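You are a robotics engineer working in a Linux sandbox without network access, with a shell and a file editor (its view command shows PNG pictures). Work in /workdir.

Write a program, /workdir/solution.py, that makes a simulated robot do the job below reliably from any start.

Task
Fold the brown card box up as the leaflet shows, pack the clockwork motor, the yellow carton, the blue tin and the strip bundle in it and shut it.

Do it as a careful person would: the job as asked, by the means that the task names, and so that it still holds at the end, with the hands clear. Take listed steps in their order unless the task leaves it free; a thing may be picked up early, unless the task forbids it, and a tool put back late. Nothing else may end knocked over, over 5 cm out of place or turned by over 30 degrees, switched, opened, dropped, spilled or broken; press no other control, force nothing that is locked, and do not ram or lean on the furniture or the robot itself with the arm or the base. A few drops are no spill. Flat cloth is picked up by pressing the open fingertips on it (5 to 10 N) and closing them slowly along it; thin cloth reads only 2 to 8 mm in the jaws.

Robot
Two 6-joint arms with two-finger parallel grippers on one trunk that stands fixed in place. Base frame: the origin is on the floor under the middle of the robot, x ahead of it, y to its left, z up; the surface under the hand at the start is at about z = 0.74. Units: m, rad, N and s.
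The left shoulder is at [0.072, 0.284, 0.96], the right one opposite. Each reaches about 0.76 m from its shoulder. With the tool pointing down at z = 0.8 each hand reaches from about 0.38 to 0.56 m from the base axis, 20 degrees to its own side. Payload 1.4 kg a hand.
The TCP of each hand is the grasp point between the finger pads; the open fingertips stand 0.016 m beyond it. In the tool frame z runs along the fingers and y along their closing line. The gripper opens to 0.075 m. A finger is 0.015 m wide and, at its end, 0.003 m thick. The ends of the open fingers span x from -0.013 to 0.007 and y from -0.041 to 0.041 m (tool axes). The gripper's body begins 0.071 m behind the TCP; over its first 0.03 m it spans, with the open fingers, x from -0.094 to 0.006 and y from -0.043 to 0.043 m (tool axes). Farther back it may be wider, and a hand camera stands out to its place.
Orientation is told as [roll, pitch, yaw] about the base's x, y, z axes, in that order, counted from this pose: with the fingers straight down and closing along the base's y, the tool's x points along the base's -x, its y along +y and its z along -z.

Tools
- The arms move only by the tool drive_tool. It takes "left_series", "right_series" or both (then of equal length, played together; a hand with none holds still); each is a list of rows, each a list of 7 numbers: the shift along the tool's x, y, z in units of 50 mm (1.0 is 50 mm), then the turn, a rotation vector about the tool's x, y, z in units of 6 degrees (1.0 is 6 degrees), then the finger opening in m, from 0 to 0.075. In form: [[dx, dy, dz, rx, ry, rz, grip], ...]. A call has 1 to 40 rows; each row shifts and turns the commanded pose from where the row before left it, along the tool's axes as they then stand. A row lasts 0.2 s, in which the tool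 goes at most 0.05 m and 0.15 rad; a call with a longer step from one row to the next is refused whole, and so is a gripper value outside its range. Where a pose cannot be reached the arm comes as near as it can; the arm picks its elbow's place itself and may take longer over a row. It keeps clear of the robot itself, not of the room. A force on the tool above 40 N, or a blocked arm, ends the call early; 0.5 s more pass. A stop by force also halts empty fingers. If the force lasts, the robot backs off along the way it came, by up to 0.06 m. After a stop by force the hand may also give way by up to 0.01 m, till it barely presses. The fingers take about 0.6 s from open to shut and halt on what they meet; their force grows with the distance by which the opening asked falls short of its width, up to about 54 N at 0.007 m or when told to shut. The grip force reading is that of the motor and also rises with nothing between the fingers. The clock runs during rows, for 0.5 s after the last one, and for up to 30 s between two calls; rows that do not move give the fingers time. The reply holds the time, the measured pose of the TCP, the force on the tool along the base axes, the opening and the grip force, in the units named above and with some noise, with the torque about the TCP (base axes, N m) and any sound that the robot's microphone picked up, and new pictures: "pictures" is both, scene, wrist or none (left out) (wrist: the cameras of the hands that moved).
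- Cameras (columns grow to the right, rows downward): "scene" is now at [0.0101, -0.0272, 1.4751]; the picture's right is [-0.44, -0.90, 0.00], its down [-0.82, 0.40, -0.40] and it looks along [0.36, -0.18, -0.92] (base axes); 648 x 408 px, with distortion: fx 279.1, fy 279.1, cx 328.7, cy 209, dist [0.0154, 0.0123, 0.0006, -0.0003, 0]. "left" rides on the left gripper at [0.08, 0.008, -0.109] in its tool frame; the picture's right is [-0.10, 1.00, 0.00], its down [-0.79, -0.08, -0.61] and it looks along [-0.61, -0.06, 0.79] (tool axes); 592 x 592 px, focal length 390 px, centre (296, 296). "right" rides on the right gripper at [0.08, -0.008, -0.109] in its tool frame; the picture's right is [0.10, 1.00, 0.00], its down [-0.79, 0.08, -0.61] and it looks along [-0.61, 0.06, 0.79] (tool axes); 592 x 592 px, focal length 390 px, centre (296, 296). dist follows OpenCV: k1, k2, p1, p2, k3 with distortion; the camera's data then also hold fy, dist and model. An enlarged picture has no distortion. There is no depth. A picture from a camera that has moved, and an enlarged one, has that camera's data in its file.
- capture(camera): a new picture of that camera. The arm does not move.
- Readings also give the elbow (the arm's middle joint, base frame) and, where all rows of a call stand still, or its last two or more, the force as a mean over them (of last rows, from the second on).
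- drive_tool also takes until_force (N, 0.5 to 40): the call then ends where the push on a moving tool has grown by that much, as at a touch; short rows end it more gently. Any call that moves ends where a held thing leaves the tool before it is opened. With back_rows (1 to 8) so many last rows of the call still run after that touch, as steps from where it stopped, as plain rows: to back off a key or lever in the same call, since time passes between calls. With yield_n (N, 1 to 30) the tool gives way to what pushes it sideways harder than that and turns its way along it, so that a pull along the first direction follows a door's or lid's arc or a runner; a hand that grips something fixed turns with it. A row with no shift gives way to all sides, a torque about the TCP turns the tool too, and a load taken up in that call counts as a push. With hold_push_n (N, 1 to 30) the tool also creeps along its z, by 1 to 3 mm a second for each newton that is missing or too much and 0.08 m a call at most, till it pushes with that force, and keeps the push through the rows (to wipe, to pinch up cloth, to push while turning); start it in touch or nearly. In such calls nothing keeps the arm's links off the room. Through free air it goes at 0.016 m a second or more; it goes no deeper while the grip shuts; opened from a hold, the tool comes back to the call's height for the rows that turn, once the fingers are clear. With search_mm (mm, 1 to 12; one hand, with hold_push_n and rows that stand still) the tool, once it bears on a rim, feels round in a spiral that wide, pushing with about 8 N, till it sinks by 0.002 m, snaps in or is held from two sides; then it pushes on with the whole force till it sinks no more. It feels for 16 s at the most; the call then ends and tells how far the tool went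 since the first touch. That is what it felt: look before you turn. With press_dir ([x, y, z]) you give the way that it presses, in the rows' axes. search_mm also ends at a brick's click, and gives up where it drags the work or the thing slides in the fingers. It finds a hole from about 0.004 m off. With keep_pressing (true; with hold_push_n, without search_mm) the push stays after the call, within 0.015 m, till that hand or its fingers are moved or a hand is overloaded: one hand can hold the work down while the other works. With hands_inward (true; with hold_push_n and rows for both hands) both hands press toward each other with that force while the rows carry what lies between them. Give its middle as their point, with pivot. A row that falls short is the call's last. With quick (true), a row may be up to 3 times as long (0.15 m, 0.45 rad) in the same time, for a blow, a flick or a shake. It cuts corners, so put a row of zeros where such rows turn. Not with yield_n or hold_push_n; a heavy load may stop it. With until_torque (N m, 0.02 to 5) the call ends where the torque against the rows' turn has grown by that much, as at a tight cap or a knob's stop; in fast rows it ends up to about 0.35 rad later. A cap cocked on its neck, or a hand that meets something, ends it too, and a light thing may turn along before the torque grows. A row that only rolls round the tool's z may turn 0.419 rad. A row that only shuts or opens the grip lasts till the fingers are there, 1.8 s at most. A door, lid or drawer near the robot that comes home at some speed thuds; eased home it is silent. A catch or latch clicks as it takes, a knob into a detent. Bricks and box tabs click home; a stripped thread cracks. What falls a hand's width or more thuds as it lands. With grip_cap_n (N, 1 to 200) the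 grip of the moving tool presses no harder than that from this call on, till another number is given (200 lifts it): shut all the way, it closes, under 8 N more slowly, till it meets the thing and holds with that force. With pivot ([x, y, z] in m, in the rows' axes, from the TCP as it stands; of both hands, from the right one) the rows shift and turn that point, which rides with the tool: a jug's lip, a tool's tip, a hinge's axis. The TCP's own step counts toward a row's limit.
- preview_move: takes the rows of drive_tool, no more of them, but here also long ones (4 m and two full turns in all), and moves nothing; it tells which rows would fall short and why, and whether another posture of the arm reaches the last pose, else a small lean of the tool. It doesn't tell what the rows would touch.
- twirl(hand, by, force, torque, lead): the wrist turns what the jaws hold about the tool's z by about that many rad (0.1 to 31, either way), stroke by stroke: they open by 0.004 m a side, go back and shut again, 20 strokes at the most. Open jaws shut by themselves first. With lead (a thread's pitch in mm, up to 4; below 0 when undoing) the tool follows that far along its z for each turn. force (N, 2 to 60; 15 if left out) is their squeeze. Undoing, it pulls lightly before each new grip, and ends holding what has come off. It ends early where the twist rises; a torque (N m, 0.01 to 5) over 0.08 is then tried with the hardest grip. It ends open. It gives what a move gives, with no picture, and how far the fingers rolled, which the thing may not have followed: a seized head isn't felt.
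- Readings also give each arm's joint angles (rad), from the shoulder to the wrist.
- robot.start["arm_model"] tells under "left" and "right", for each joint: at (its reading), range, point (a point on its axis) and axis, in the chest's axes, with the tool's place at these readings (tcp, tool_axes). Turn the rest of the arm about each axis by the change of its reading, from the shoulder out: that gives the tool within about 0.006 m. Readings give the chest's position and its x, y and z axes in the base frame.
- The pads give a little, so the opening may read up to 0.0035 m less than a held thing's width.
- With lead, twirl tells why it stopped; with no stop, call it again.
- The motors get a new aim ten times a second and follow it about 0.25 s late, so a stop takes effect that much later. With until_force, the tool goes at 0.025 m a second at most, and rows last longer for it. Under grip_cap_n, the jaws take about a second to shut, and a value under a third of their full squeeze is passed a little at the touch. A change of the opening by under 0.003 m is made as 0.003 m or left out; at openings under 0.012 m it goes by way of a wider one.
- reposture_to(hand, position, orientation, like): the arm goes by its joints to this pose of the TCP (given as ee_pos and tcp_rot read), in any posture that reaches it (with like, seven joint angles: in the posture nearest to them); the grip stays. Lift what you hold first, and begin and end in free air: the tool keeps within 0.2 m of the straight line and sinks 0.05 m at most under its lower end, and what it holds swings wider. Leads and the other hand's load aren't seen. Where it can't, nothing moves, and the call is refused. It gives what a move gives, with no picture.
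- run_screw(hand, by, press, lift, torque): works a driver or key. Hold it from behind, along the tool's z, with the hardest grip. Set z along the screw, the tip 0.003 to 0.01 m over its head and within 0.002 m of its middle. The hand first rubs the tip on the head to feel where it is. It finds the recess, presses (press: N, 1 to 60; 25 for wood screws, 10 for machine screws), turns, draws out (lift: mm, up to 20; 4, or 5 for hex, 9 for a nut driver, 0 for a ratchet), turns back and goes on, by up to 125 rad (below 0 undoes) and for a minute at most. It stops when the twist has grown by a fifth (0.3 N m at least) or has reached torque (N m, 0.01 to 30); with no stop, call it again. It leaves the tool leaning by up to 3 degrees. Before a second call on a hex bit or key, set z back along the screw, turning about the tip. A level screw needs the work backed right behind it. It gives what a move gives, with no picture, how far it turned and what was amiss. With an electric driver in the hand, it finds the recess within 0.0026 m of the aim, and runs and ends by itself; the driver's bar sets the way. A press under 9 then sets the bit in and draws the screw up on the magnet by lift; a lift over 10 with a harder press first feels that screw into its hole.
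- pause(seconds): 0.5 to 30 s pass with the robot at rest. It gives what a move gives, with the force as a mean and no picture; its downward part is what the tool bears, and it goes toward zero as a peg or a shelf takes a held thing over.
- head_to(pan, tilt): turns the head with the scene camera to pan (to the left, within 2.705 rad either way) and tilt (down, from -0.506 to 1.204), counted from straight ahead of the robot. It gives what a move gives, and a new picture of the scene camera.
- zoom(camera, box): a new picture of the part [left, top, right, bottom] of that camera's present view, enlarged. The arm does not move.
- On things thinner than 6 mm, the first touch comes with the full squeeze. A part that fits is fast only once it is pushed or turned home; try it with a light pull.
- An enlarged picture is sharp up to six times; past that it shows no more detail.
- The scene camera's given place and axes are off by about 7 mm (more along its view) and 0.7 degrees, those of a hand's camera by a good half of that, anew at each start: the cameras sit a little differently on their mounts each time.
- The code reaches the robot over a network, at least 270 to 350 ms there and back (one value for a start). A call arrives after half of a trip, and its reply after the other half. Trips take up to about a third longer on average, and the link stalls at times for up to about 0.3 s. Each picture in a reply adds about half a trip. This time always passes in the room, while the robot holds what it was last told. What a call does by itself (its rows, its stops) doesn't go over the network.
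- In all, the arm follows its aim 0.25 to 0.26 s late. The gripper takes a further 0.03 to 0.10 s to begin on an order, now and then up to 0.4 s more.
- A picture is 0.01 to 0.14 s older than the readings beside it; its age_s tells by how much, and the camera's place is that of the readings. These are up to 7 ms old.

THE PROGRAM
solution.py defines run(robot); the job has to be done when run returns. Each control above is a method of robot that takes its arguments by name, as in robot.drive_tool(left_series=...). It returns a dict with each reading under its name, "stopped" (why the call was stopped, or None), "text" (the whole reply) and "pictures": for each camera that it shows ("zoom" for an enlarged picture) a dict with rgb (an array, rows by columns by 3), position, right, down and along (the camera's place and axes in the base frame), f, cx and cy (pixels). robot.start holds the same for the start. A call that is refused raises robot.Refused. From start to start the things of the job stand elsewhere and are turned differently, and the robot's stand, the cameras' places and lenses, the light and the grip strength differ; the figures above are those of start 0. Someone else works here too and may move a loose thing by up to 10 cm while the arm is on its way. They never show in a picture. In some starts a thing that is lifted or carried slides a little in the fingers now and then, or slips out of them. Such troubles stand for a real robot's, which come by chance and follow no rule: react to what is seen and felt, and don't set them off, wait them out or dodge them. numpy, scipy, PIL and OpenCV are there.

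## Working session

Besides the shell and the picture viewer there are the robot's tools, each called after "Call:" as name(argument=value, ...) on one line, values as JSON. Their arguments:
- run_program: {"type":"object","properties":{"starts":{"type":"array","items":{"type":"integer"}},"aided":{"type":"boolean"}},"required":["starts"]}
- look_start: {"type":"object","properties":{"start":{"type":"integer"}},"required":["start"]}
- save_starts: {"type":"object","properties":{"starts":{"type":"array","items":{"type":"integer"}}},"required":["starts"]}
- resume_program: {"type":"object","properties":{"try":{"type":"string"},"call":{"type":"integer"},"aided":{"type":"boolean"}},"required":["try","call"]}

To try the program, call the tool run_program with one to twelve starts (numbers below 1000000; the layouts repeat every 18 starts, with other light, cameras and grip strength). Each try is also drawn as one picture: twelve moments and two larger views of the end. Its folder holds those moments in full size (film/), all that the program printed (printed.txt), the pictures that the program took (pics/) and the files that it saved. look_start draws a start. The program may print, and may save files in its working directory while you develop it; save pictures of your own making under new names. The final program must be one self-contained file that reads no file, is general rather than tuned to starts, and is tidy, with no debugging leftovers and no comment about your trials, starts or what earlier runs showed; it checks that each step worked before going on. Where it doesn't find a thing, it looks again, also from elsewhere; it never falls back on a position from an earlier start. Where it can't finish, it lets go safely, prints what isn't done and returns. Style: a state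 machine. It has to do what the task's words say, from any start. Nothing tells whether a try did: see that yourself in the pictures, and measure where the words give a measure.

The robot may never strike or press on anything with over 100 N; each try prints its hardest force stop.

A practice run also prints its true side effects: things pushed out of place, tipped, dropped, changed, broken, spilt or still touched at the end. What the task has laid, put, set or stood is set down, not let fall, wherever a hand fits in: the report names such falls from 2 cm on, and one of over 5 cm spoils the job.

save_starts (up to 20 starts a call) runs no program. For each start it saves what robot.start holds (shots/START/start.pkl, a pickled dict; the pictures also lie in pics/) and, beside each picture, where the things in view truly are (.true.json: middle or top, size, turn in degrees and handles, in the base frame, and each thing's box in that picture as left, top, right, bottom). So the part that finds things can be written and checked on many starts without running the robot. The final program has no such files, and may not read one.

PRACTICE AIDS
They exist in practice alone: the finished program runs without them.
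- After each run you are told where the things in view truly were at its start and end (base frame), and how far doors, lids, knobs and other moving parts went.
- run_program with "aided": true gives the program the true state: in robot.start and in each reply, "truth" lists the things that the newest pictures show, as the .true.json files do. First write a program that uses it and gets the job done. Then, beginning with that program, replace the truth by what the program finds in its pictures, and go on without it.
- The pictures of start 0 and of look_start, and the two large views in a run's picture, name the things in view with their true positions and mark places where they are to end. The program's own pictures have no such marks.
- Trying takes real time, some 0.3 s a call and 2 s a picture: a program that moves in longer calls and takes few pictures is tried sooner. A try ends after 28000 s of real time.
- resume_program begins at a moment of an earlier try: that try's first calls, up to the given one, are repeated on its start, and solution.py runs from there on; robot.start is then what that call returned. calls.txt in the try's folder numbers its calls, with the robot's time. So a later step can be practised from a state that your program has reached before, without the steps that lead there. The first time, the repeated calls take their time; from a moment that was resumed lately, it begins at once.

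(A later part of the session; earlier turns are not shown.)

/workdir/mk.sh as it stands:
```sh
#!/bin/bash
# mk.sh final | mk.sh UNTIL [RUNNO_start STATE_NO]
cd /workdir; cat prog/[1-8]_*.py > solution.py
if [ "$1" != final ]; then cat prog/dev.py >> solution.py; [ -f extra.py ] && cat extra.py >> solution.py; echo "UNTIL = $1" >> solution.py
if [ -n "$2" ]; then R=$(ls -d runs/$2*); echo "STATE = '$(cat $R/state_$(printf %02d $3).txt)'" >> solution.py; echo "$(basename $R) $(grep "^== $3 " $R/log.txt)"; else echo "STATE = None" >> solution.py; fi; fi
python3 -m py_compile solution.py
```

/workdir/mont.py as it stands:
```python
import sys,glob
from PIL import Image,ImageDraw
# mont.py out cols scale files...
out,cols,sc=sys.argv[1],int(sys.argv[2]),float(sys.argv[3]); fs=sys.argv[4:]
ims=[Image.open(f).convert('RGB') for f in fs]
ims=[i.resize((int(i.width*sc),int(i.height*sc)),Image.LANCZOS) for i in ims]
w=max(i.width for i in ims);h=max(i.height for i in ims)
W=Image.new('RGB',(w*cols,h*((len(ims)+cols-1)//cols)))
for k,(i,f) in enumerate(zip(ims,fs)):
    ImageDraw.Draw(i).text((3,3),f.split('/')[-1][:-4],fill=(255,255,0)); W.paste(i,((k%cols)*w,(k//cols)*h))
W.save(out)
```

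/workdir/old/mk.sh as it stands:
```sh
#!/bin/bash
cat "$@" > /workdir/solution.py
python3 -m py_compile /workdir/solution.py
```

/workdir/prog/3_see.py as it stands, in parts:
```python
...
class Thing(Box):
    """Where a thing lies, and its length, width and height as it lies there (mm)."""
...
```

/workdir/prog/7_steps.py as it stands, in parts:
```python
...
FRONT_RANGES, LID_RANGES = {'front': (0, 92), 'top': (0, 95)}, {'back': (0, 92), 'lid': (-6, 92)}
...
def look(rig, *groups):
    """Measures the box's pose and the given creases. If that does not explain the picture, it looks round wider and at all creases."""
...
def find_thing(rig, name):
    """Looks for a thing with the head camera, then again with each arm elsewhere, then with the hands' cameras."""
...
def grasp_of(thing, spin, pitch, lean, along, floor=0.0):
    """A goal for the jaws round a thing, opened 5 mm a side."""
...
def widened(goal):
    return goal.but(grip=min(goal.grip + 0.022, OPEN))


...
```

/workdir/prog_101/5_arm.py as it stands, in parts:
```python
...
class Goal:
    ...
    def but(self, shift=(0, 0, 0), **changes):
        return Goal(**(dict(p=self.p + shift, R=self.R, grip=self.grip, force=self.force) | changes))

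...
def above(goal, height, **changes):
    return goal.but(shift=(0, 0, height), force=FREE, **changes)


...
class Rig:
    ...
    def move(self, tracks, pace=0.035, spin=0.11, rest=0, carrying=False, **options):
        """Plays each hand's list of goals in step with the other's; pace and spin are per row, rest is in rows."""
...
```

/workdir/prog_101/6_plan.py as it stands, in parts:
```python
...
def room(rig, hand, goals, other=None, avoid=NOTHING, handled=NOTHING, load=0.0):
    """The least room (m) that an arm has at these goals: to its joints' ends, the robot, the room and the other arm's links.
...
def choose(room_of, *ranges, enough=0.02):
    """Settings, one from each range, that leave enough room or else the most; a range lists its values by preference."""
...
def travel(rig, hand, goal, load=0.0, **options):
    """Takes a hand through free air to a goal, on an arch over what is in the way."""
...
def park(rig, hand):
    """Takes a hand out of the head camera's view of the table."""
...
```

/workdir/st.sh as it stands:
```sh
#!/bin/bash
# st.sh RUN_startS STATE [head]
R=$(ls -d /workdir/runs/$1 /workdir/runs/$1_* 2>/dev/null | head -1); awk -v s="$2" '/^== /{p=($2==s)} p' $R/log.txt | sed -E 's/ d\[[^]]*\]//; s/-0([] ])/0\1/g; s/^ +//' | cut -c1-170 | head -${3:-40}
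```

Call:
run_program(starts=[126,145,147,149,155,156,159,162])

```text
start 126: the program ran to its end; ended at 1277 s after 539 calls; force stops 0; side effects: none; picture: runs/102_start126/film.png
truly, at the start (base frame, m): brown card box middle [0.297, -0.152, 0.741], turned -154.0 degrees; clockwork motor middle [0.271, -0.538, 0.751], turned 14.0 degrees; brown card box inside top [0.298, -0.154, 0.743], turned -154.0 degrees; yellow carton middle [0.513, 0.089, 0.751], turned 65.0 degrees; blue tin middle [0.27, 0.195, 0.751], turned 128.0 degrees; strip bundle middle [0.391, -0.525, 0.748], turned 58.0 degrees; brown card box right lid wing middle [0.293, -0.394, 0.741], turned to 0.0 degrees (shut 90.0, open 0.0); brown card box right back ear middle [0.236, -0.301, 0.741], turned to 0.0 degrees (shut 90.0, open 0.0); brown card box lid middle [0.389, -0.345, 0.741], turned to 0.0 degrees (shut 90.0, open 0.0); brown card box back wall middle [0.344, -0.251, 0.741], turned to -0.0 degrees (shut 90.0, open 0.0); brown card box right side middle [0.19, -0.204, 0.741], turned to 0.0 degrees (shut 90.0, open 0.0); brown card box lid flap middle [0.432, -0.434, 0.741], turned to 0.0 degrees (shut 90.0, open 0.0); brown card box left lid wing middle [0.488, -0.301, 0.741], turned to 0.0 degrees (shut 90.0, open 0.0); brown card box left back ear middle [0.451, -0.198, 0.741], turned to 0.0 degrees (shut 90.0, open 0.0); brown card box right front ear middle [0.143, -0.106, 0.741], turned to -0.0 degrees (shut 90.0, open 0.0); brown card box left side middle [0.405, -0.101, 0.741], turned to 0.0 degrees (shut 90.0, open 0.0)
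truly, at the end (base frame, m): blue tin middle [0.404, 0.003, 0.754], turned -18.0 degrees; brown card box wall top middle [0.443, 0.046, 0.797], turned to 85.8 degrees (shut 90.0, open 0.0); brown card box front wall middle [0.444, 0.05, 0.769], turned to 89.5 degrees (shut 90.0, open 0.0); brown card box inner wall middle [0.442, 0.043, 0.77], turned to 93.4 degrees (shut 90.0, open 0.0); brown card box lid flap middle [0.442, 0.038, 0.767], turned to 85.2 degrees (shut 90.0, open 0.0); leaflet middle [0.65, -0.301, 0.873], turned -95.0 degrees; brown card box right side middle [0.34, -0.017, 0.769], turned to 89.7 degrees (shut 90.0, open 0.0); brown card box right lid wing middle [0.345, -0.022, 0.772], turned to 91.4 degrees (shut 90.0, open 0.0); brown card box lid middle [0.43, -0.038, 0.793], turned to 94.6 degrees (shut 90.0, open 0.0); brown card box back wall middle [0.418, -0.113, 0.769], turned to 87.9 degrees (shut 90.0, open 0.0)
truly, parts that move: brown card box right lid wing turns from 90 (shut) to 0 (open) degrees: 0 at the start, 0 to 153.5 on the way, 91.4 at the end; brown card box right back ear turns from 90 (shut) to 0 (open) degrees: 0 at the start, -39.2 to 155.7 on the way, 89.6 at the end; brown card box lid turns from 90 (shut) to 0 (open) degrees: 0 at the start, -1.2 to 94.6 on the way, 94.6 at the end; brown card box back wall turns from 90 (shut) to 0 (open) degrees: -0 at the start, -0 to 90.5 on the way, 87.9 at the end; brown card box right side turns from 90 (shut) to 0 (open) degrees: 0 at the start, -0.1 to 149.9 on the way, 89.7 at the end; brown card box lid flap turns from 90 (shut) to 0 (open) degrees: 0 at the start, -16.8 to 134.2 on the way, 85.2 at the end; brown card box left lid wing turns from 90 (shut) to 0 (open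) degrees: 0 at the start, -0.4 to 155.4 on the way, 92.5 at the end; brown card box left back ear turns from 90 (shut) to 0 (open) degrees: 0 at the start, -36 to 162.8 on the way, 93.1 at the end
The box is folded, packed and shut.

start 145: the program ran to its end; ended at 1273 s after 522 calls; force stops 0; side effects: none; picture: runs/102_start145/film.png
truly, at the start (base frame, m): brown card box middle [0.48, 0.066, 0.741], turned -151.0 degrees; clockwork motor middle [0.619, -0.383, 0.751], turned -99.0 degrees; brown card box inside top [0.481, 0.065, 0.743], turned -151.0 degrees; yellow carton middle [0.379, 0.463, 0.751], turned 79.0 degrees; blue tin middle [0.398, 0.375, 0.751], turned 35.0 degrees; strip bundle middle [0.5, -0.328, 0.748], turned -72.0 degrees; brown card box inner wall middle [0.396, 0.215, 0.741], turned to -0.0 degrees (shut 90.0, open 0.0); brown card box wall top middle [0.411, 0.188, 0.741], turned to -0.0 degrees (shut 90.0, open 0.0); brown card box front wall middle [0.426, 0.162, 0.741], turned to -0.0 degrees (shut 90.0, open 0.0); brown card box right front ear middle [0.323, 0.102, 0.741], turned to -0.0 degrees (shut 90.0, open 0.0); brown card box left front ear middle [0.531, 0.219, 0.741], turned to -0.0 degrees (shut 90.0, open 0.0); brown card box right side middle [0.376, 0.008, 0.741], turned to 0.0 degrees (shut 90.0, open 0.0); brown card box left side middle [0.584, 0.125, 0.741], turned to 0.0 degrees (shut 90.0, open 0.0); brown card box back wall middle [0.534, -0.029, 0.741], turned to -0.0 degrees (shut 90.0, open 0.0); brown card box right back ear middle [0.429, -0.086, 0.741], turned to 0.0 degrees (shut 90.0, open 0.0); brown card box left back ear middle [0.637, 0.031, 0.741], turned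 to 0.0 degrees (shut 90.0, open 0.0)
truly, at the end (base frame, m): brown card box middle [0.433, 0.044, 0.741], turned 169.0 degrees; blue tin middle [0.41, 0.081, 0.754], turned 156.0 degrees; brown card box wall top middle [0.447, 0.121, 0.797], turned to 85.2 degrees (shut 90.0, open 0.0); brown card box front wall middle [0.448, 0.124, 0.769], turned to 89.5 degrees (shut 90.0, open 0.0); brown card box inner wall middle [0.447, 0.117, 0.77], turned to 94.0 degrees (shut 90.0, open 0.0); brown card box lid flap middle [0.446, 0.113, 0.768], turned to 85.5 degrees (shut 90.0, open 0.0); brown card box right side middle [0.343, 0.061, 0.769], turned to 89.7 degrees (shut 90.0, open 0.0); brown card box right lid wing middle [0.347, 0.055, 0.772], turned to 90.9 degrees (shut 90.0, open 0.0); brown card box lid middle [0.432, 0.037, 0.794], turned to 94.3 degrees (shut 90.0, open 0.0)
truly, parts that move: brown card box inner wall turns from 90 (shut) to 0 (open) degrees: -0 at the start, -0 to 108.5 on the way, 94 at the end; brown card box wall top turns from 90 (shut) to 0 (open) degrees: -0 at the start, -0.1 to 97.1 on the way, 85.2 at the end; brown card box front wall turns from 90 (shut) to 0 (open) degrees: -0 at the start, -0 to 90.7 on the way, 89.5 at the end; brown card box right front ear turns from 90 (shut) to 0 (open) degrees: -0 at the start, -28.5 to 153.2 on the way, 89.6 at the end; brown card box left front ear turns from 90 (shut) to 0 (open) degrees: -0 at the start, -27.9 to 148.9 on the way, 89.6 at the end; brown card box right side turns from 90 (shut) to 0 (open) degrees: 0 at the start, 0 to 147.2 on the way, 89.7 at the end; brown card box left side turns from 90 (shut) to 0 (open) degrees: 0 at the start, 0 to 147 on the way, 89.7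 at the end; brown card box back wall turns from 90 (shut) to 0 (open) degrees: -0 at the start, -0 to 90.5 on the way, 87.9 at the end
The box is folded, packed and shut.

start 147: the program ran to its end; ended at 1275 s after 526 calls; force stops 0; side effects: none; picture: runs/102_start147/film.png
truly, at the start (base frame, m): brown card box middle [0.474, -0.092, 0.741], turned 155.0 degrees; clockwork motor middle [0.515, -0.587, 0.751], turned 120.0 degrees; brown card box inside top [0.473, -0.094, 0.743], turned 155.0 degrees; yellow carton middle [0.685, 0.217, 0.751], turned 146.0 degrees; blue tin middle [0.379, 0.229, 0.751], turned -150.0 degrees; strip bundle middle [0.406, -0.441, 0.748], turned -151.0 degrees; brown card box right side middle [0.366, -0.042, 0.741], turned to 0.0 degrees (shut 90.0, open 0.0); brown card box right lid wing middle [0.285, -0.244, 0.741], turned to 0.0 degrees (shut 90.0, open 0.0); brown card box right front ear middle [0.411, 0.055, 0.741], turned to -0.0 degrees (shut 90.0, open 0.0); brown card box lid middle [0.385, -0.286, 0.741], turned to 0.0 degrees (shut 90.0, open 0.0); brown card box right back ear middle [0.321, -0.14, 0.741], turned to 0.0 degrees (shut 90.0, open 0.0); brown card box back wall middle [0.428, -0.191, 0.741], turned to -0.0 degrees (shut 90.0, open 0.0); brown card box lid flap middle [0.343, -0.376, 0.741], turned to 0.0 degrees (shut 90.0, open 0.0); brown card box left lid wing middle [0.482, -0.334, 0.741], turned to 0.0 degrees (shut 90.0, open 0.0); brown card box front wall middle [0.52, 0.007, 0.741], turned to -0.0 degrees (shut 90.0, open 0.0); brown card box left back ear middle [0.537, -0.24, 0.741], turned to 0.0 degrees (shut 90.0, open 0.0)
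truly, at the end (base frame, m): brown card box middle [0.43, 0.045, 0.741], turned 170.0 degrees; blue tin middle [0.406, 0.083, 0.754], turned 27.0 degrees; brown card box right front ear middle [0.382, 0.133, 0.769], turned to 89.6 degrees (shut 90.0, open 0.0); brown card box wall top middle [0.443, 0.122, 0.797], turned to 86.9 degrees (shut 90.0, open 0.0); brown card box front wall middle [0.444, 0.125, 0.769], turned to 89.5 degrees (shut 90.0, open 0.0); brown card box inner wall middle [0.443, 0.118, 0.77], turned to 92.3 degrees (shut 90.0, open 0.0); brown card box lid flap middle [0.442, 0.114, 0.767], turned to 85.4 degrees (shut 90.0, open 0.0); brown card box right side middle [0.34, 0.06, 0.769], turned to 89.7 degrees (shut 90.0, open 0.0); brown card box right lid wing middle [0.344, 0.055, 0.772], turned to 91.8 degrees (shut 90.0, open 0.0); brown card box lid middle [0.429, 0.038, 0.793], turned to 94.5 degrees (shut 90.0, open 0.0)
truly, parts that move: brown card box right side turns from 90 (shut) to 0 (open) degrees: 0 at the start, 0 to 148.4 on the way, 89.7 at the end; brown card box right lid wing turns from 90 (shut) to 0 (open) degrees: 0 at the start, 0 to 154.3 on the way, 91.8 at the end; brown card box right front ear turns from 90 (shut) to 0 (open) degrees: -0 at the start, -33.3 to 153.1 on the way, 89.6 at the end; brown card box lid turns from 90 (shut) to 0 (open) degrees: 0 at the start, -0.9 to 94.5 on the way, 94.5 at the end; brown card box right back ear turns from 90 (shut) to 0 (open) degrees: 0 at the start, -33.3 to 163.7 on the way, 91.4 at the end; brown card box back wall turns from 90 (shut) to 0 (open) degrees: -0 at the start, -0 to 90.5 on the way, 87.8 at the end; brown card box lid flap turns from 90 (shut)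 to 0 (open) degrees: 0 at the start, -17.2 to 132 on the way, 85.4 at the end; brown card box left lid wing turns from 90 (shut) to 0 (open) degrees: 0 at the start, 0 to 155.8 on the way, 92.7 at the end
The box is folded, packed and shut.

start 149: the program ran to its end; ended at 1263 s after 521 calls; force stops 0; side effects: none; picture: runs/102_start149/film.png
truly, at the start (base frame, m): brown card box middle [0.406, -0.016, 0.741], turned -170.0 degrees; clockwork motor middle [0.646, -0.328, 0.751], turned 173.0 degrees; brown card box inside top [0.406, -0.018, 0.743], turned -170.0 degrees; yellow carton middle [0.293, 0.322, 0.751], turned 83.0 degrees; blue tin middle [0.36, 0.245, 0.751], turned 101.0 degrees; strip bundle middle [0.418, -0.434, 0.748], turned 124.0 degrees; brown card box right front ear middle [0.27, 0.069, 0.741], turned to -0.0 degrees (shut 90.0, open 0.0); brown card box wall top middle [0.382, 0.122, 0.741], turned to -0.0 degrees (shut 90.0, open 0.0); brown card box front wall middle [0.387, 0.091, 0.741], turned to -0.0 degrees (shut 90.0, open 0.0); brown card box inner wall middle [0.377, 0.152, 0.741], turned to -0.0 degrees (shut 90.0, open 0.0); brown card box right side middle [0.288, -0.037, 0.741], turned to 0.0 degrees (shut 90.0, open 0.0); brown card box right back ear middle [0.307, -0.143, 0.741], turned to 0.0 degrees (shut 90.0, open 0.0); brown card box left front ear middle [0.505, 0.11, 0.741], turned to -0.0 degrees (shut 90.0, open 0.0); brown card box right lid wing middle [0.336, -0.248, 0.741], turned to 0.0 degrees (shut 90.0, open 0.0); brown card box left side middle [0.523, 0.004, 0.741], turned to 0.0 degrees (shut 90.0, open 0.0); brown card box back wall middle [0.425, -0.124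, 0.741], turned to -0.0 degrees (shut 90.0, open 0.0)
truly, at the end (base frame, m): brown card box middle [0.434, 0.038, 0.741], turned 170.0 degrees; clockwork motor middle [0.464, -0.002, 0.754], turned 171.0 degrees; yellow carton middle [0.39, 0.013, 0.754], turned -10.0 degrees; blue tin middle [0.472, 0.06, 0.754], turned 79.0 degrees; brown card box wall top middle [0.447, 0.116, 0.797], turned to 83.8 degrees (shut 90.0, open 0.0); brown card box front wall middle [0.448, 0.119, 0.769], turned to 89.5 degrees (shut 90.0, open 0.0); brown card box inner wall middle [0.446, 0.112, 0.77], turned to 95.4 degrees (shut 90.0, open 0.0); brown card box lid flap middle [0.446, 0.108, 0.767], turned to 85.4 degrees (shut 90.0, open 0.0); brown card box right side middle [0.344, 0.054, 0.769], turned to 89.7 degrees (shut 90.0, open 0.0); brown card box right lid wing middle [0.348, 0.048, 0.772], turned to 91.7 degrees (shut 90.0, open 0.0); brown card box lid middle [0.433, 0.031, 0.793], turned to 94.4 degrees (shut 90.0, open 0.0)
truly, parts that move: brown card box right front ear turns from 90 (shut) to 0 (open) degrees: -0 at the start, -33.9 to 155.4 on the way, 89.6 at the end; brown card box wall top turns from 90 (shut) to 0 (open) degrees: -0 at the start, -0.1 to 97 on the way, 83.8 at the end; brown card box front wall turns from 90 (shut) to 0 (open) degrees: -0 at the start, -0 to 90.5 on the way, 89.5 at the end; brown card box inner wall turns from 90 (shut) to 0 (open) degrees: -0 at the start, -0 to 109 on the way, 95.4 at the end; brown card box right side turns from 90 (shut) to 0 (open) degrees: 0 at the start, 0 to 148.5 on the way, 89.7 at the end; brown card box right back ear turns from 90 (shut) to 0 (open) degrees: 0 at the start, -33.9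 to 157.3 on the way, 90.7 at the end; brown card box left front ear turns from 90 (shut) to 0 (open) degrees: -0 at the start, -27.9 to 152.2 on the way, 89.6 at the end; brown card box right lid wing turns from 90 (shut) to 0 (open) degrees: 0 at the start, 0 to 154 on the way, 91.7 at the end
pack the yellow carton: the jaws did not get the yellow carton
The box is folded, packed and shut.

start 155: the program ran to its end; ended at 1193 s after 510 calls; force stops 0; side effects: none; picture: runs/102_start155/film.png
truly, at the start (base frame, m): brown card box middle [0.433, -0.061, 0.741], turned 167.0 degrees; clockwork motor middle [0.604, -0.539, 0.751], turned 133.0 degrees; brown card box inside top [0.433, -0.062, 0.743], turned 167.0 degrees; yellow carton middle [0.35, 0.217, 0.751], turned -5.0 degrees; blue tin middle [0.625, 0.297, 0.751], turned -56.0 degrees; strip bundle middle [0.471, -0.432, 0.748], turned 170.0 degrees; brown card box right front ear middle [0.341, 0.071, 0.741], turned to -0.0 degrees (shut 90.0, open 0.0); brown card box right side middle [0.317, -0.034, 0.741], turned to -0.0 degrees (shut 90.0, open 0.0); brown card box wall top middle [0.464, 0.076, 0.741], turned to -0.0 degrees (shut 90.0, open 0.0); brown card box front wall middle [0.457, 0.046, 0.741], turned to -0.0 degrees (shut 90.0, open 0.0); brown card box inner wall middle [0.471, 0.106, 0.741], turned to -0.0 degrees (shut 90.0, open 0.0); brown card box right back ear middle [0.294, -0.139, 0.741], turned to 0.0 degrees (shut 90.0, open 0.0); brown card box right lid wing middle [0.28, -0.248, 0.741], turned to 0.0 degrees (shut 90.0, open 0.0); brown card box back wall middle [0.409, -0.167, 0.741], turned to -0.0 degrees (shut 90.0, open 0.0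); brown card box lid middle [0.387, -0.269, 0.741], turned to -0.0 degrees (shut 90.0, open 0.0); brown card box left front ear middle [0.573, 0.018, 0.741], turned to -0.0 degrees (shut 90.0, open 0.0)
truly, at the end (base frame, m): brown card box middle [0.435, 0.045, 0.741], turned 171.0 degrees; blue tin middle [0.464, 0.009, 0.754], turned 147.0 degrees; brown card box wall top middle [0.447, 0.123, 0.797], turned to 83.4 degrees (shut 90.0, open 0.0); brown card box front wall middle [0.448, 0.126, 0.769], turned to 89.5 degrees (shut 90.0, open 0.0); brown card box inner wall middle [0.447, 0.119, 0.77], turned to 95.8 degrees (shut 90.0, open 0.0); brown card box lid flap middle [0.446, 0.115, 0.767], turned to 85.5 degrees (shut 90.0, open 0.0); brown card box right side middle [0.344, 0.06, 0.769], turned to 89.7 degrees (shut 90.0, open 0.0); brown card box right lid wing middle [0.349, 0.055, 0.772], turned to 91.9 degrees (shut 90.0, open 0.0); brown card box lid middle [0.433, 0.038, 0.793], turned to 94.3 degrees (shut 90.0, open 0.0)
truly, parts that move: brown card box right front ear turns from 90 (shut) to 0 (open) degrees: -0 at the start, -30.7 to 154.9 on the way, 89.6 at the end; brown card box right side turns from 90 (shut) to 0 (open) degrees: -0 at the start, -0.7 to 147.7 on the way, 89.7 at the end; brown card box wall top turns from 90 (shut) to 0 (open) degrees: -0 at the start, -0.1 to 96.6 on the way, 83.4 at the end; brown card box front wall turns from 90 (shut) to 0 (open) degrees: -0 at the start, -0 to 90.4 on the way, 89.5 at the end; brown card box inner wall turns from 90 (shut) to 0 (open) degrees: -0 at the start, -0 to 109.4 on the way, 95.8 at the end; brown card box right back ear turns from 90 (shut) to 0 (open) degrees: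 0 at the start, -30.7 to 163.2 on the way, 93.7 at the end; brown card box right lid wing turns from 90 (shut) to 0 (open) degrees: 0 at the start, 0 to 154.4 on the way, 91.9 at the end; brown card box back wall turns from 90 (shut) to 0 (open) degrees: -0 at the start, -0 to 90.6 on the way, 88 at the end
The box is folded, packed and shut.

start 156: the program ran to its end; ended at 1201 s after 511 calls; force stops 0; side effects: none; picture: runs/102_start156/film.png
truly, at the start (base frame, m): brown card box middle [0.423, -0.047, 0.741], turned -169.0 degrees; clockwork motor middle [0.651, -0.41, 0.751], turned -14.0 degrees; brown card box inside top [0.424, -0.048, 0.743], turned -169.0 degrees; yellow carton middle [0.348, 0.287, 0.751], turned 140.0 degrees; blue tin middle [0.572, 0.221, 0.751], turned 120.0 degrees; strip bundle middle [0.583, -0.527, 0.748], turned -20.0 degrees; brown card box right lid wing middle [0.36, -0.281, 0.741], turned to 0.0 degrees (shut 90.0, open 0.0); brown card box right back ear middle [0.328, -0.176, 0.741], turned to 0.0 degrees (shut 90.0, open 0.0); brown card box right front ear middle [0.285, 0.035, 0.741], turned to -0.0 degrees (shut 90.0, open 0.0); brown card box lid middle [0.466, -0.256, 0.741], turned to 0.0 degrees (shut 90.0, open 0.0); brown card box back wall middle [0.445, -0.154, 0.741], turned to -0.0 degrees (shut 90.0, open 0.0); brown card box right side middle [0.306, -0.071, 0.741], turned to 0.0 degrees (shut 90.0, open 0.0); brown card box lid flap middle [0.485, -0.353, 0.741], turned to 0.0 degrees (shut 90.0, open 0.0); brown card box front wall middle [0.401, 0.06, 0.741], turned to -0.0 degrees (shut 90.0, open 0.0); brown card box wall top middle [0.395, 0.091, 0.741],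 turned to -0.0 degrees (shut 90.0, open 0.0); brown card box inner wall middle [0.389, 0.12, 0.741], turned to -0.0 degrees (shut 90.0, open 0.0)
truly, at the end (base frame, m): brown card box middle [0.431, 0.041, 0.741], turned 170.0 degrees; blue tin middle [0.459, 0.004, 0.754], turned 88.0 degrees; brown card box wall top middle [0.444, 0.119, 0.797], turned to 83.6 degrees (shut 90.0, open 0.0); brown card box front wall middle [0.445, 0.122, 0.769], turned to 89.5 degrees (shut 90.0, open 0.0); brown card box inner wall middle [0.444, 0.115, 0.77], turned to 95.6 degrees (shut 90.0, open 0.0); brown card box lid flap middle [0.443, 0.11, 0.767], turned to 85.2 degrees (shut 90.0, open 0.0); brown card box right side middle [0.341, 0.057, 0.769], turned to 89.7 degrees (shut 90.0, open 0.0); brown card box right lid wing middle [0.345, 0.051, 0.772], turned to 91.9 degrees (shut 90.0, open 0.0); brown card box lid middle [0.43, 0.034, 0.793], turned to 94.6 degrees (shut 90.0, open 0.0)
truly, parts that move: brown card box right lid wing turns from 90 (shut) to 0 (open) degrees: 0 at the start, 0 to 154.3 on the way, 91.9 at the end; brown card box right back ear turns from 90 (shut) to 0 (open) degrees: 0 at the start, -34.7 to 158.8 on the way, 90.9 at the end; brown card box right front ear turns from 90 (shut) to 0 (open) degrees: -0 at the start, -34.8 to 153.2 on the way, 89.6 at the end; brown card box lid turns from 90 (shut) to 0 (open) degrees: 0 at the start, -2 to 94.6 on the way, 94.6 at the end; brown card box back wall turns from 90 (shut) to 0 (open) degrees: -0 at the start, -0 to 90.5 on the way, 87.9 at the end; brown card box right side turns from 90 (shut) to 0 (open) degrees: 0 at the start, 0 to 148.7 on the way, 89.7 at the end; brown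 card box lid flap turns from 90 (shut) to 0 (open) degrees: 0 at the start, -16 to 134.3 on the way, 85.2 at the end; brown card box front wall turns from 90 (shut) to 0 (open) degrees: -0 at the start, -0 to 90.5 on the way, 89.5 at the end
The box is folded, packed and shut.

start 159: the program ran to its end; ended at 1210 s after 497 calls; force stops 0; side effects: none; picture: runs/102_start159/film.png
truly, at the start (base frame, m): brown card box middle [0.453, 0.123, 0.741], turned 174.0 degrees; clockwork motor middle [0.454, -0.298, 0.751], turned 84.0 degrees; brown card box inside top [0.453, 0.121, 0.743], turned 174.0 degrees; yellow carton middle [0.294, 0.391, 0.751], turned 88.0 degrees; blue tin middle [0.412, 0.488, 0.751], turned 62.0 degrees; strip bundle middle [0.297, -0.243, 0.748], turned -63.0 degrees; brown card box right front ear middle [0.345, 0.241, 0.741], turned to -0.0 degrees (shut 90.0, open 0.0); brown card box right side middle [0.335, 0.134, 0.741], turned to 0.0 degrees (shut 90.0, open 0.0); brown card box right lid wing middle [0.324, -0.082, 0.741], turned to 0.0 degrees (shut 90.0, open 0.0); brown card box front wall middle [0.464, 0.231, 0.741], turned to -0.0 degrees (shut 90.0, open 0.0); brown card box wall top middle [0.467, 0.262, 0.741], turned to -0.0 degrees (shut 90.0, open 0.0); brown card box inner wall middle [0.47, 0.292, 0.741], turned to -0.0 degrees (shut 90.0, open 0.0); brown card box right back ear middle [0.324, 0.027, 0.741], turned to 0.0 degrees (shut 90.0, open 0.0); brown card box lid middle [0.432, -0.09, 0.741], turned to 0.0 degrees (shut 90.0, open 0.0); brown card box lid flap middle [0.422, -0.189, 0.741], turned to 0.0 degrees (shut 90.0, open 0.0); brown card box back wall middle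 [0.442, 0.014, 0.741], turned to -0.0 degrees (shut 90.0, open 0.0)
truly, at the end (base frame, m): brown card box middle [0.452, 0.043, 0.741], turned 171.0 degrees; blue tin middle [0.489, 0.071, 0.754], turned -134.0 degrees; brown card box wall top middle [0.465, 0.121, 0.797], turned to 86.2 degrees (shut 90.0, open 0.0); brown card box front wall middle [0.466, 0.124, 0.769], turned to 89.5 degrees (shut 90.0, open 0.0); brown card box inner wall middle [0.464, 0.117, 0.77], turned to 93.1 degrees (shut 90.0, open 0.0); brown card box lid flap middle [0.464, 0.113, 0.767], turned to 85.3 degrees (shut 90.0, open 0.0); brown card box right side middle [0.362, 0.059, 0.769], turned to 89.7 degrees (shut 90.0, open 0.0); brown card box right lid wing middle [0.366, 0.053, 0.772], turned to 91.8 degrees (shut 90.0, open 0.0); brown card box lid middle [0.451, 0.036, 0.793], turned to 94.5 degrees (shut 90.0, open 0.0)
truly, parts that move: brown card box right front ear turns from 90 (shut) to 0 (open) degrees: -0 at the start, -31.5 to 156.7 on the way, 89.6 at the end; brown card box right side turns from 90 (shut) to 0 (open) degrees: 0 at the start, 0 to 147.9 on the way, 89.7 at the end; brown card box right lid wing turns from 90 (shut) to 0 (open) degrees: 0 at the start, 0 to 154.2 on the way, 91.8 at the end; brown card box front wall turns from 90 (shut) to 0 (open) degrees: -0 at the start, -0 to 90.7 on the way, 89.5 at the end; brown card box wall top turns from 90 (shut) to 0 (open) degrees: -0 at the start, -0.1 to 97.4 on the way, 86.2 at the end; brown card box inner wall turns from 90 (shut) to 0 (open) degrees: -0 at the start, -0 to 108.2 on the way, 93.1 at the end; brown card box right back ear turns from 90 (shut) to 0 (open) degrees: 0 at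 the start, -31.4 to 154.4 on the way, 90 at the end; brown card box lid turns from 90 (shut) to 0 (open) degrees: 0 at the start, -1.6 to 94.6 on the way, 94.5 at the end
The box is folded, packed and shut.

start 162: the program ran to its end; ended at 1312 s after 533 calls; force stops 0; side effects: none; picture: runs/102_start162/film.png
truly, at the start (base frame, m): brown card box middle [0.297, -0.152, 0.741], turned -154.0 degrees; clockwork motor middle [0.271, -0.538, 0.751], turned 14.0 degrees; brown card box inside top [0.298, -0.154, 0.743], turned -154.0 degrees; yellow carton middle [0.513, 0.089, 0.751], turned 65.0 degrees; blue tin middle [0.27, 0.195, 0.751], turned 128.0 degrees; strip bundle middle [0.391, -0.525, 0.748], turned 58.0 degrees; brown card box right back ear middle [0.236, -0.301, 0.741], turned to 0.0 degrees (shut 90.0, open 0.0); brown card box right lid wing middle [0.293, -0.394, 0.741], turned to 0.0 degrees (shut 90.0, open 0.0); brown card box back wall middle [0.344, -0.251, 0.741], turned to -0.0 degrees (shut 90.0, open 0.0); brown card box lid middle [0.389, -0.345, 0.741], turned to 0.0 degrees (shut 90.0, open 0.0); brown card box right side middle [0.19, -0.204, 0.741], turned to 0.0 degrees (shut 90.0, open 0.0); brown card box lid flap middle [0.432, -0.434, 0.741], turned to 0.0 degrees (shut 90.0, open 0.0); brown card box left lid wing middle [0.488, -0.301, 0.741], turned to 0.0 degrees (shut 90.0, open 0.0); brown card box left back ear middle [0.451, -0.198, 0.741], turned to 0.0 degrees (shut 90.0, open 0.0); brown card box left side middle [0.405, -0.101, 0.741], turned to 0.0 degrees (shut 90.0, open 0.0); brown card box front wall middle [0.25, -0.054, 0.741], turned to -0.0 degrees (shut 90.0,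 open 0.0)
truly, at the end (base frame, m): blue tin middle [0.399, 0.001, 0.754], turned 95.0 degrees; brown card box wall top middle [0.439, 0.044, 0.797], turned to 83.9 degrees (shut 90.0, open 0.0); brown card box front wall middle [0.44, 0.047, 0.769], turned to 89.5 degrees (shut 90.0, open 0.0); brown card box inner wall middle [0.438, 0.04, 0.77], turned to 95.3 degrees (shut 90.0, open 0.0); brown card box lid flap middle [0.438, 0.035, 0.767], turned to 85.2 degrees (shut 90.0, open 0.0); leaflet middle [0.652, -0.301, 0.873], turned -94.0 degrees; brown card box right side middle [0.336, -0.019, 0.769], turned to 89.7 degrees (shut 90.0, open 0.0); brown card box right lid wing middle [0.341, -0.024, 0.772], turned to 92.1 degrees (shut 90.0, open 0.0); brown card box back wall middle [0.413, -0.115, 0.769], turned to 87.9 degrees (shut 90.0, open 0.0); brown card box lid middle [0.425, -0.041, 0.793], turned to 94.6 degrees (shut 90.0, open 0.0)
truly, parts that move: brown card box right back ear turns from 90 (shut) to 0 (open) degrees: 0 at the start, -29.3 to 161 on the way, 90 at the end; brown card box right lid wing turns from 90 (shut) to 0 (open) degrees: 0 at the start, 0 to 154.7 on the way, 92.1 at the end; brown card box back wall turns from 90 (shut) to 0 (open) degrees: -0 at the start, -0 to 90.5 on the way, 87.9 at the end; brown card box lid turns from 90 (shut) to 0 (open) degrees: 0 at the start, -1.2 to 94.6 on the way, 94.6 at the end; brown card box right side turns from 90 (shut) to 0 (open) degrees: 0 at the start, 0 to 147.4 on the way, 89.7 at the end; brown card box lid flap turns from 90 (shut) to 0 (open) degrees: 0 at the start, -16.8 to 133.8 on the way, 85.2 at the end; brown card box left lid wing turns from 90 (shut) to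 0 (open) degrees: 0 at the start, -0.4 to 156 on the way, 92.9 at the end; brown card box left back ear turns from 90 (shut) to 0 (open) degrees: 0 at the start, -28.2 to 161.6 on the way, 92.6 at the end
The box is folded, packed and shut.
```

```bash
cd /workdir && for s in 126 162; do echo "# $s"; ./st.sh 102_start$s 18 30; done; echo "# 149"; ./st.sh 102_start149 19 40; grep -h "seen hand" runs/102_*/log.txt | awk '{print $3,$7,$8}' | sort | tr '\n' ';'
```

```text
# 126
== 18 pack the clockwork motor call 432 t1019
look 433 [431. -40. 170.] BW6 LID6 m1 
seen head motor 72 517 24 s0.98
pack right [ 272. -536.   14.] (0, 0, 0, 0) to 39 31 0 spare 9/99 room 47 6 5.8s
~ 436 r[73 517 72]e[-2 -1 -1]F[0 0 1]o73.7 
seen hand motor 71 520 24 s0.99
. 438 r[72 521 6]e[-2 0 3]F[0 0 -2]o73.7 
. 439 r[73 521 5]e[-1 1 2]F[0 0 -1]o41.8 
. 440 r[77 521 69]e[3 0 -4]F[0 -1 3]o41.8 
~ 441 r[41 34 89]e[-1 3 -2]F[0 0 1]o41.8 
. 442 r[43 33 18]e[1 2 0]F[0 0 0]o41.8 
. 443 r[42 33 12]e[0 2 8]F[0 -1 -4]o41.8 
. 444 r[42 32 9]e[0 1 3]F[0 0 -1]o51.8 
. 445 r[42 34 94]e[0 3 -2]F[0 0 1]o51.8 
~ 446 r[28 415 293]e[-3 3 3]F[0 0 -1]o51.8 
s r 2 -4 3 -> 0 -1 0
look 448 [431. -40. 170.] BW6 LID6 m1 
seen head motor 36 35 0 s0.95
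# 162
== 18 pack the clockwork motor call 426 t1041
look 427 [426. -41. 170.] BW8 LID5 m0 
seen head motor 65 515 24 s0.97
pack right [ 272. -536.   14.] (0, 0, 0, 0) to 39 31 0 spare 9/99 room 50 5 6.8s
~ 430 r[68 514 75]e[1 -2 2]F[0 0 -1]o73.7 
seen hand motor 64 517 24 s0.99
. 432 r[66 519 5]e[-1 1 2]F[0 0 -1]o73.7 
. 433 r[66 519 4]e[-1 1 1]F[0 0 -1]o41.8 
. 434 r[70 517 68]e[3 -1 -5]F[0 -1 3]o41.8 
~ 435 r[41 34 90]e[-1 3 -1]F[0 0 0]o41.8 
. 436 r[41 32 16]e[-1 1 -2]F[0 0 1]o41.8 
. 437 r[42 33 8]e[0 2 4]F[0 -1 -3]o41.8 
. 438 r[42 32 7]e[0 1 1]F[0 0 0]o51.7 
. 439 r[42 32 93]e[0 1 -3]F[0 0 1]o51.7 
~ 440 r[24 410 285]e[0 0 -5]F[1 0 2]o51.7 
s r 0 0 -5 -> 0 -1 -0
look 442 [426. -41. 170.] BW7 LID6 m0 
seen head motor 38 34 1 s0.94
# 149
== 19 pack the yellow carton call 419 t1007
look 420 [432.  33. 169.] BW7 LID5 m0 
seen head carton 189 -259 93 s1.00
pack left [294. 323.  82.] (0, 0, 0, 0) to 39 31 0 spare 10/15 room 47 6 4.9s
~ 423 l[187 -255 74]e[-2 1 1]F[0 0 0]o74.1 
seen hand carton 192 -263 93 s1.01
. 425 l[189 -261 3]e[-2 -1 0]F[0 0 0]o74.1 
. 426 l[191 -260 2]e[-1 0 -1]F[0 0 1] 
. 427 l[193 -260 72]e[1 0 -1]F[0 0 1] 
. 428 l[193 -260 72]e[1 0 -1]F[0 0 1] 
!FAIL pack the yellow carton the jaws did not get the yellow carton
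. 429 l[192 -261 72]e[-1 -1 0]F[0 0 0] r[11 484 290]e[0 -1 0]F[0 0 0]o71.8 
choose withdraw [0.06, 0.02, 0] 73 0.0s
. 430 l[192 -260 149]e[0 0 -2]F[0 0 2] 
~ 431 l[160 -304 289]e[-1 -2 -1]F[0 0 0] 
s l 1 1 -1 -> 1 1 -1
look 433 [432.  33. 169.] BW7 LID5 m0 
seen head carton 205 -211 94 s1.00
pack left [270. 278.  83.] (0, 0, 0, 0) to 39 31 0 spare 10/15 room 26 6 4.3s
~ 436 l[204 -208 74]e[0 0 1]F[0 0 -1]o73.9 
seen hand carton 207 -214 93 s1.01
. 438 l[207 -211 5]e[1 0 2]F[0 1 -3]o73.9 
. 439 l[208 -211 4]e[1 0 1]F[0 0 -1]o41.4 
. 440 l[208 -211 73]e[1 0 0]F[0 0 0]o41.4 
~ 441 l[44 31 91]e[2 0 0]F[0 0 0]o41.4 
. 442 l[42 31 18]e[0 0 0]F[0 0 0]o41.4 
. 443 l[42 31 10]e[0 0 6]F[0 0 -3]o41.4 
. 444 l[44 30 5]e[2 -1 -1]F[0 0 0]o52.3 
. 445 l[42 30 92]e[0 -1 -4]F[0 0 1]o52.3 
~ 446 l[159 -303 288]e[-1 -1 -2]F[0 0 1]o52.3 
s l 1 0 -2 -> 0 1 -0
look 448 [432.  33. 169.] BW7 LID5 m0 
seen head carton 33 30 179 s0.90
bundle s0.93 ;bundle s0.94 ;bundle s0.94 ;bundle s0.95 ;bundle s0.96 ;bundle s0.96 ;bundle s0.97 ;bundle s0.97 ;carton s0.47 ;carton s0.93 ;carton s0.94 ;carton s0.96 ;carton s1.00 ;carton s1.00 ;carton s1.01 ;carton s1.01 ;carton s1.01 ;carton s1.01 ;motor s0.67 ;motor s0.95 ;motor s0.97 ;motor s0.97 ;motor s0.99 ;motor s0.99 ;motor s0.99 ;motor s1.00 ;motor s1.01 ;tin s1.02 ;tin s1.02 ;tin s1.02 ;tin s1.02 ;tin s1.02 ;tin s1.02 ;tin s1.02 ;tin s1.02 ;
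```

```bash
cd /workdir && cat > extra.py <<'E'
_load = load
def load(robot, text):
    rig, state = _load(robot, text); name = 'clockwork motor'; hand = 'right'
    look(rig, LID_RANGES); thing = find_thing(rig, name)
    edge = Thing((64, 22, 42), 0.36, -0.43, thing.pose[2])
    def ends(spin, p, yaw): return widened(grasp_of(thing, spin, p, 0, 0)), widened(grasp_of(Thing(edge.size, 0.29, -0.53, yaw), spin, p - 90 * np.sign(p), 0, 0, 12))
    a, b = ends(*choose(lambda *k: room(rig, hand, list(ends(*k))), (90, 270), (45, -45, 35, -35, 55, -55), (14, 44, -16)))
    travel(rig, hand, above(a, 0.07)); rig.move({hand: [a]}, pace=0.015, rest=2); rig.move({hand: [a.but(grip=0.0)]}, rest=6, grip_cap_n=30)
    rig.move({hand: [above(a, 0.07, grip=0.0), above(b, 0.07, grip=0.0)]}); rig.move({hand: [b.but(grip=0.0)]}, pace=0.01, rest=2)
    rig.move({hand: [b]}, rest=3, grip_cap_n=200); rig.move({hand: [above(b, 0.09)]}); park(rig, hand)
    return rig, state
E
./mk.sh 99 102_start126 18
```

```text
102_start126 == 18 pack the clockwork motor call 432 t1019
```

Call:
resume_program(try="102_start126", call=432)

```text
start 126: the program ran to its end; ended at 1297 s after 121 calls; force stops 0; side effects: none; picture: runs/103_start126/film.png
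truly, at the start (base frame, m): brown card box middle [0.297, -0.152, 0.741], turned -154.0 degrees; clockwork motor middle [0.271, -0.538, 0.751], turned 14.0 degrees; brown card box inside top [0.298, -0.154, 0.743], turned -154.0 degrees; yellow carton middle [0.513, 0.089, 0.751], turned 65.0 degrees; blue tin middle [0.27, 0.195, 0.751], turned 128.0 degrees; strip bundle middle [0.391, -0.525, 0.748], turned 58.0 degrees; brown card box right lid wing middle [0.293, -0.394, 0.741], turned to 0.0 degrees (shut 90.0, open 0.0); brown card box right back ear middle [0.236, -0.301, 0.741], turned to 0.0 degrees (shut 90.0, open 0.0); brown card box lid middle [0.389, -0.345, 0.741], turned to 0.0 degrees (shut 90.0, open 0.0); brown card box back wall middle [0.344, -0.251, 0.741], turned to -0.0 degrees (shut 90.0, open 0.0); brown card box right side middle [0.19, -0.204, 0.741], turned to 0.0 degrees (shut 90.0, open 0.0); brown card box lid flap middle [0.432, -0.434, 0.741], turned to 0.0 degrees (shut 90.0, open 0.0); brown card box left lid wing middle [0.488, -0.301, 0.741], turned to 0.0 degrees (shut 90.0, open 0.0); brown card box left back ear middle [0.451, -0.198, 0.741], turned to 0.0 degrees (shut 90.0, open 0.0); brown card box right front ear middle [0.143, -0.106, 0.741], turned to -0.0 degrees (shut 90.0, open 0.0); brown card box left side middle [0.405, -0.101, 0.741], turned to 0.0 degrees (shut 90.0, open 0.0)
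truly, at the end (base frame, m): blue tin middle [0.403, 0.003, 0.754], turned -18.0 degrees; brown card box wall top middle [0.443, 0.044, 0.797], turned to 85.8 degrees (shut 90.0, open 0.0); brown card box front wall middle [0.444, 0.048, 0.769], turned to 89.5 degrees (shut 90.0, open 0.0); brown card box inner wall middle [0.443, 0.041, 0.77], turned to 93.5 degrees (shut 90.0, open 0.0); brown card box lid flap middle [0.442, 0.036, 0.767], turned to 85.2 degrees (shut 90.0, open 0.0); leaflet middle [0.65, -0.301, 0.873], turned -95.0 degrees; brown card box right side middle [0.34, -0.018, 0.769], turned to 89.7 degrees (shut 90.0, open 0.0); brown card box right lid wing middle [0.344, -0.023, 0.772], turned to 91.4 degrees (shut 90.0, open 0.0); brown card box lid middle [0.429, -0.04, 0.793], turned to 94.6 degrees (shut 90.0, open 0.0); brown card box back wall middle [0.417, -0.115, 0.769], turned to 87.9 degrees (shut 90.0, open 0.0)
truly, parts that move: brown card box right lid wing turns from 90 (shut) to 0 (open) degrees: 0 at the start, 0 to 153.5 on the way, 91.4 at the end; brown card box right back ear turns from 90 (shut) to 0 (open) degrees: 0 at the start, -39.2 to 155.7 on the way, 89.5 at the end; brown card box lid turns from 90 (shut) to 0 (open) degrees: 0 at the start, -1.2 to 94.6 on the way, 94.6 at the end; brown card box back wall turns from 90 (shut) to 0 (open) degrees: -0 at the start, -0 to 90.5 on the way, 87.9 at the end; brown card box right side turns from 90 (shut) to 0 (open) degrees: 0 at the start, -0.1 to 149.9 on the way, 89.7 at the end; brown card box lid flap turns from 90 (shut) to 0 (open) degrees: 0 at the start, -16.8 to 134.2 on the way, 85.2 at the end; brown card box left lid wing turns from 90 (shut) to 0 (open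) degrees: 0 at the start, -0.4 to 155.4 on the way, 92.5 at the end; brown card box left back ear turns from 90 (shut) to 0 (open) degrees: 0 at the start, -36 to 162.8 on the way, 93.1 at the end
The box is folded, packed and shut.
```

```bash
cd /workdir && grep -E "seen|pack |FAIL|choose" runs/103_start126/log.txt | head -32 | cut -c1-140; ls runs/103_start126/pics | grep png | tr '\n' ' '
```

```text
    seen head motor 72 517 24 s0.98
   choose load [270, -45, -16] 10 0.1s
== 18 pack the clockwork motor call 444 t1049
    seen head motor 48 506 157 s0.82
   pack right [ 297. -530.  147.] (180, 0, 0, 0) to 39 31 0 spare 9/99 room 31 6 2.5s
    seen hand motor 53 499 175 s0.91 !EDGE
   pack right [ 293. -522.  165.] (180, 0, 0, 0) to 39 19 0 spare 9/99 room 38 26 2.2s
    seen hand motor 51 498 176 s0.87 !EDGE
    seen head motor 42 21 0 s0.82 !EDGE
== 19 pack the yellow carton call 464 t1090
    seen head carton -83 -130 104 s1.00
   pack left [535.  74.  94.] (180, -24, 0, 0) to -39 31 0 spare 10/18 room 17 4 4.1s
    seen hand carton -80 -130 104 s0.96
    seen head carton -37 26 179 s1.02
== 20 pack the blue tin call 482 t1129
    seen head tin 198 -205 47 s1.02
  !pack left [271. 196.  38.] (30, -8, 0, 0) to 33 -32 80 spare 9/18 room 32 1 5.4s
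    seen hand tin 200 -204 22 s1.02
    seen head tin 30 -34 10 s0.99
== 21 pack the strip bundle call 500 t1168
    seen head bundle 8 524 68 s0.98
  !pack right [ 334. -555.   58.] (0, -8, 0, 0) to -36 -29 150 spare 2/3 room 46 0 2.9s
    seen hand bundle 4 527 68 s0.96
    seen head bundle -38 -27 150 s0.82
   choose make_room [12, 0] 33 0.1s
   choose arrange [12, 0] 33 0.1s
   choose arrange [12] 34 0.0s
   choose press_lid [10, 0, 90] 42 0.0s
486_zoom.png 487_zoom.png 488_scene.png 489_zoom.png 499_zoom.png 500_scene.png 501_zoom.png 503_right.png 505_right.png 516_zoom.png 517_scene.png 518_zoom.png 519_zoom.png 520_scene.png 521_zoom.png 523_left.png 534_zoom.png 535_scene.png 536_zoom.png 537_zoom.png 538_scene.png 539_zoom.png 541_left.png 552_zoom.png 553_scene.png 554_zoom.png 555_zoom.png 556_scene.png 557_zoom.png 559_right.png 570_zoom.png 571_scene.png 572_zoom.png 573_zoom.png 574_zoom.png 575_zoom.png 578_zoom.png 598_zoom.png 599_zoom.png 608_zoom.png 
```

```bash
cd /workdir && P=runs/103_start126/pics; python3 mont.py /tmp/m.png 2 0.8 $P/501_zoom.png $P/518_zoom.png $P/573_zoom.png $P/608_zoom.png
```

```text
(no output)
```

View /tmp/m.png

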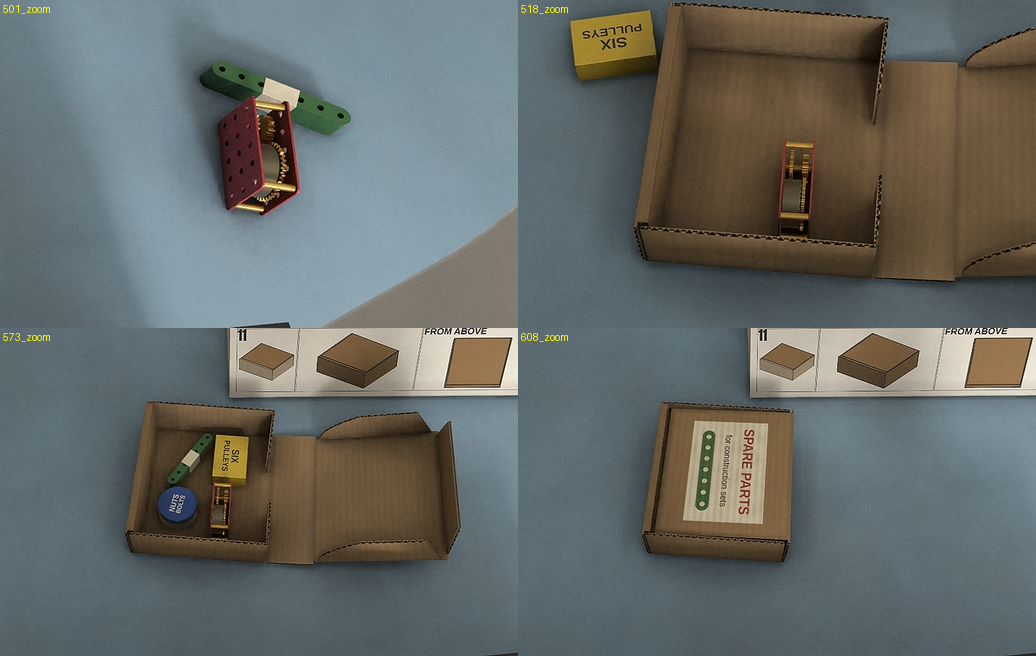

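```bash
cd /workdir && mv extra.py old/extra_edge.py && ./mk.sh final && cp -r prog prog_104 && cp solution.py solution_104.py && diff solution_101.py solution.py; python3 -m pyflakes solution.py 2>&1 | head; grep -nE "open\(|truth|pickle|import " solution.py; awk 'length>150' solution.py | wc -l
```

```text
438a439,440
> # A thing's patch of colour (mm): its least area, the thinnest streak that belongs to it, and the widest gap between its parts.
> PATCHES = {'clockwork motor': (130, 0.5, 28), 'yellow carton': (400, 1.5, 8), 'blue tin': (220, 1.5, 36), 'strip bundle': (115, 1.5, 36)}
443,444c445,446
<     return {'clockwork motor': (red > 0.42) & (green < 0.275),
<             'yellow carton': (blue < 0.175) & (green > 0.33),
---
>     return {'clockwork motor': (red > 0.42) & (green < 0.275) & (green < blue + 0.08),
>             'yellow carton': (blue < 0.23) & (red > green) & (green > np.interp(blue, (0.17, 0.23), (0.33, 0.346))),
490c492
<     scale = view.focal[0] / (view.position[2] - TABLE) / 1000
---
>     scale, (least_area, streak, gap) = view.focal[0] / (view.position[2] - TABLE) / 1000, PATCHES[name]
492,493c494,495
<     mask = cv2.morphologyEx(mask, cv2.MORPH_OPEN, np.ones((2 + int(1.5 * scale),) * 2, np.uint8))
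<     labels, count = ndimage.label(cv2.dilate(mask, np.ones((int(36 * scale) + 1,) * 2, np.uint8)))
---
>     mask = cv2.morphologyEx(mask, cv2.MORPH_OPEN, np.ones((2 + int(streak * scale),) * 2, np.uint8))
>     labels, count = ndimage.label(cv2.dilate(mask, np.ones((int(gap * scale) + 1,) * 2, np.uint8)))
501c503
<         if areas[label] * (1000 * distance / view.focal[0]) ** 2 > 0.1 * np.prod(SIZES[name][:2]) and plausible(place):
---
>         if areas[label] * (1000 * distance / view.focal[0]) ** 2 > least_area and plausible(place):
1953,1955c1955,1962
<     found = spot_thing(rig.wide_view(), name, partial(on_table, rig))
<     view = found and rig.close_view([found[0] + (x, y, 0) for x in (-0.08, 0.08) for y in (-0.08, 0.08)])
<     return found and sighting(rig, view, name)
---
>     """Enlarges the place where the head camera shows the thing's colour; failing that, the tray and the thing's last place."""
>     patch = spot_thing(rig.wide_view(), name, partial(on_table, rig))
>     places = [(patch[0], 0.08)] if patch else []
>     places += [(known.origin, 0.1) for known in (rig.box, rig.things.get(name)) if known]
>     for place, reach in places:
>         if found := sighting(rig, rig.close_view([place + (reach * x, reach * y, 0) for x, y in CORNERS]), name):
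>             return found
>     return None
python3.13: No module named pyflakes
1:import re
2:from collections import Counter, namedtuple
3:from contextlib import contextmanager
4:from functools import partial
6:import cv2
7:import numpy as np
8:from scipy import ndimage
9:from scipy.optimize import least_squares
10:from scipy.spatial import cKDTree
11:from scipy.spatial.transform import Rotation as Rot
0
```

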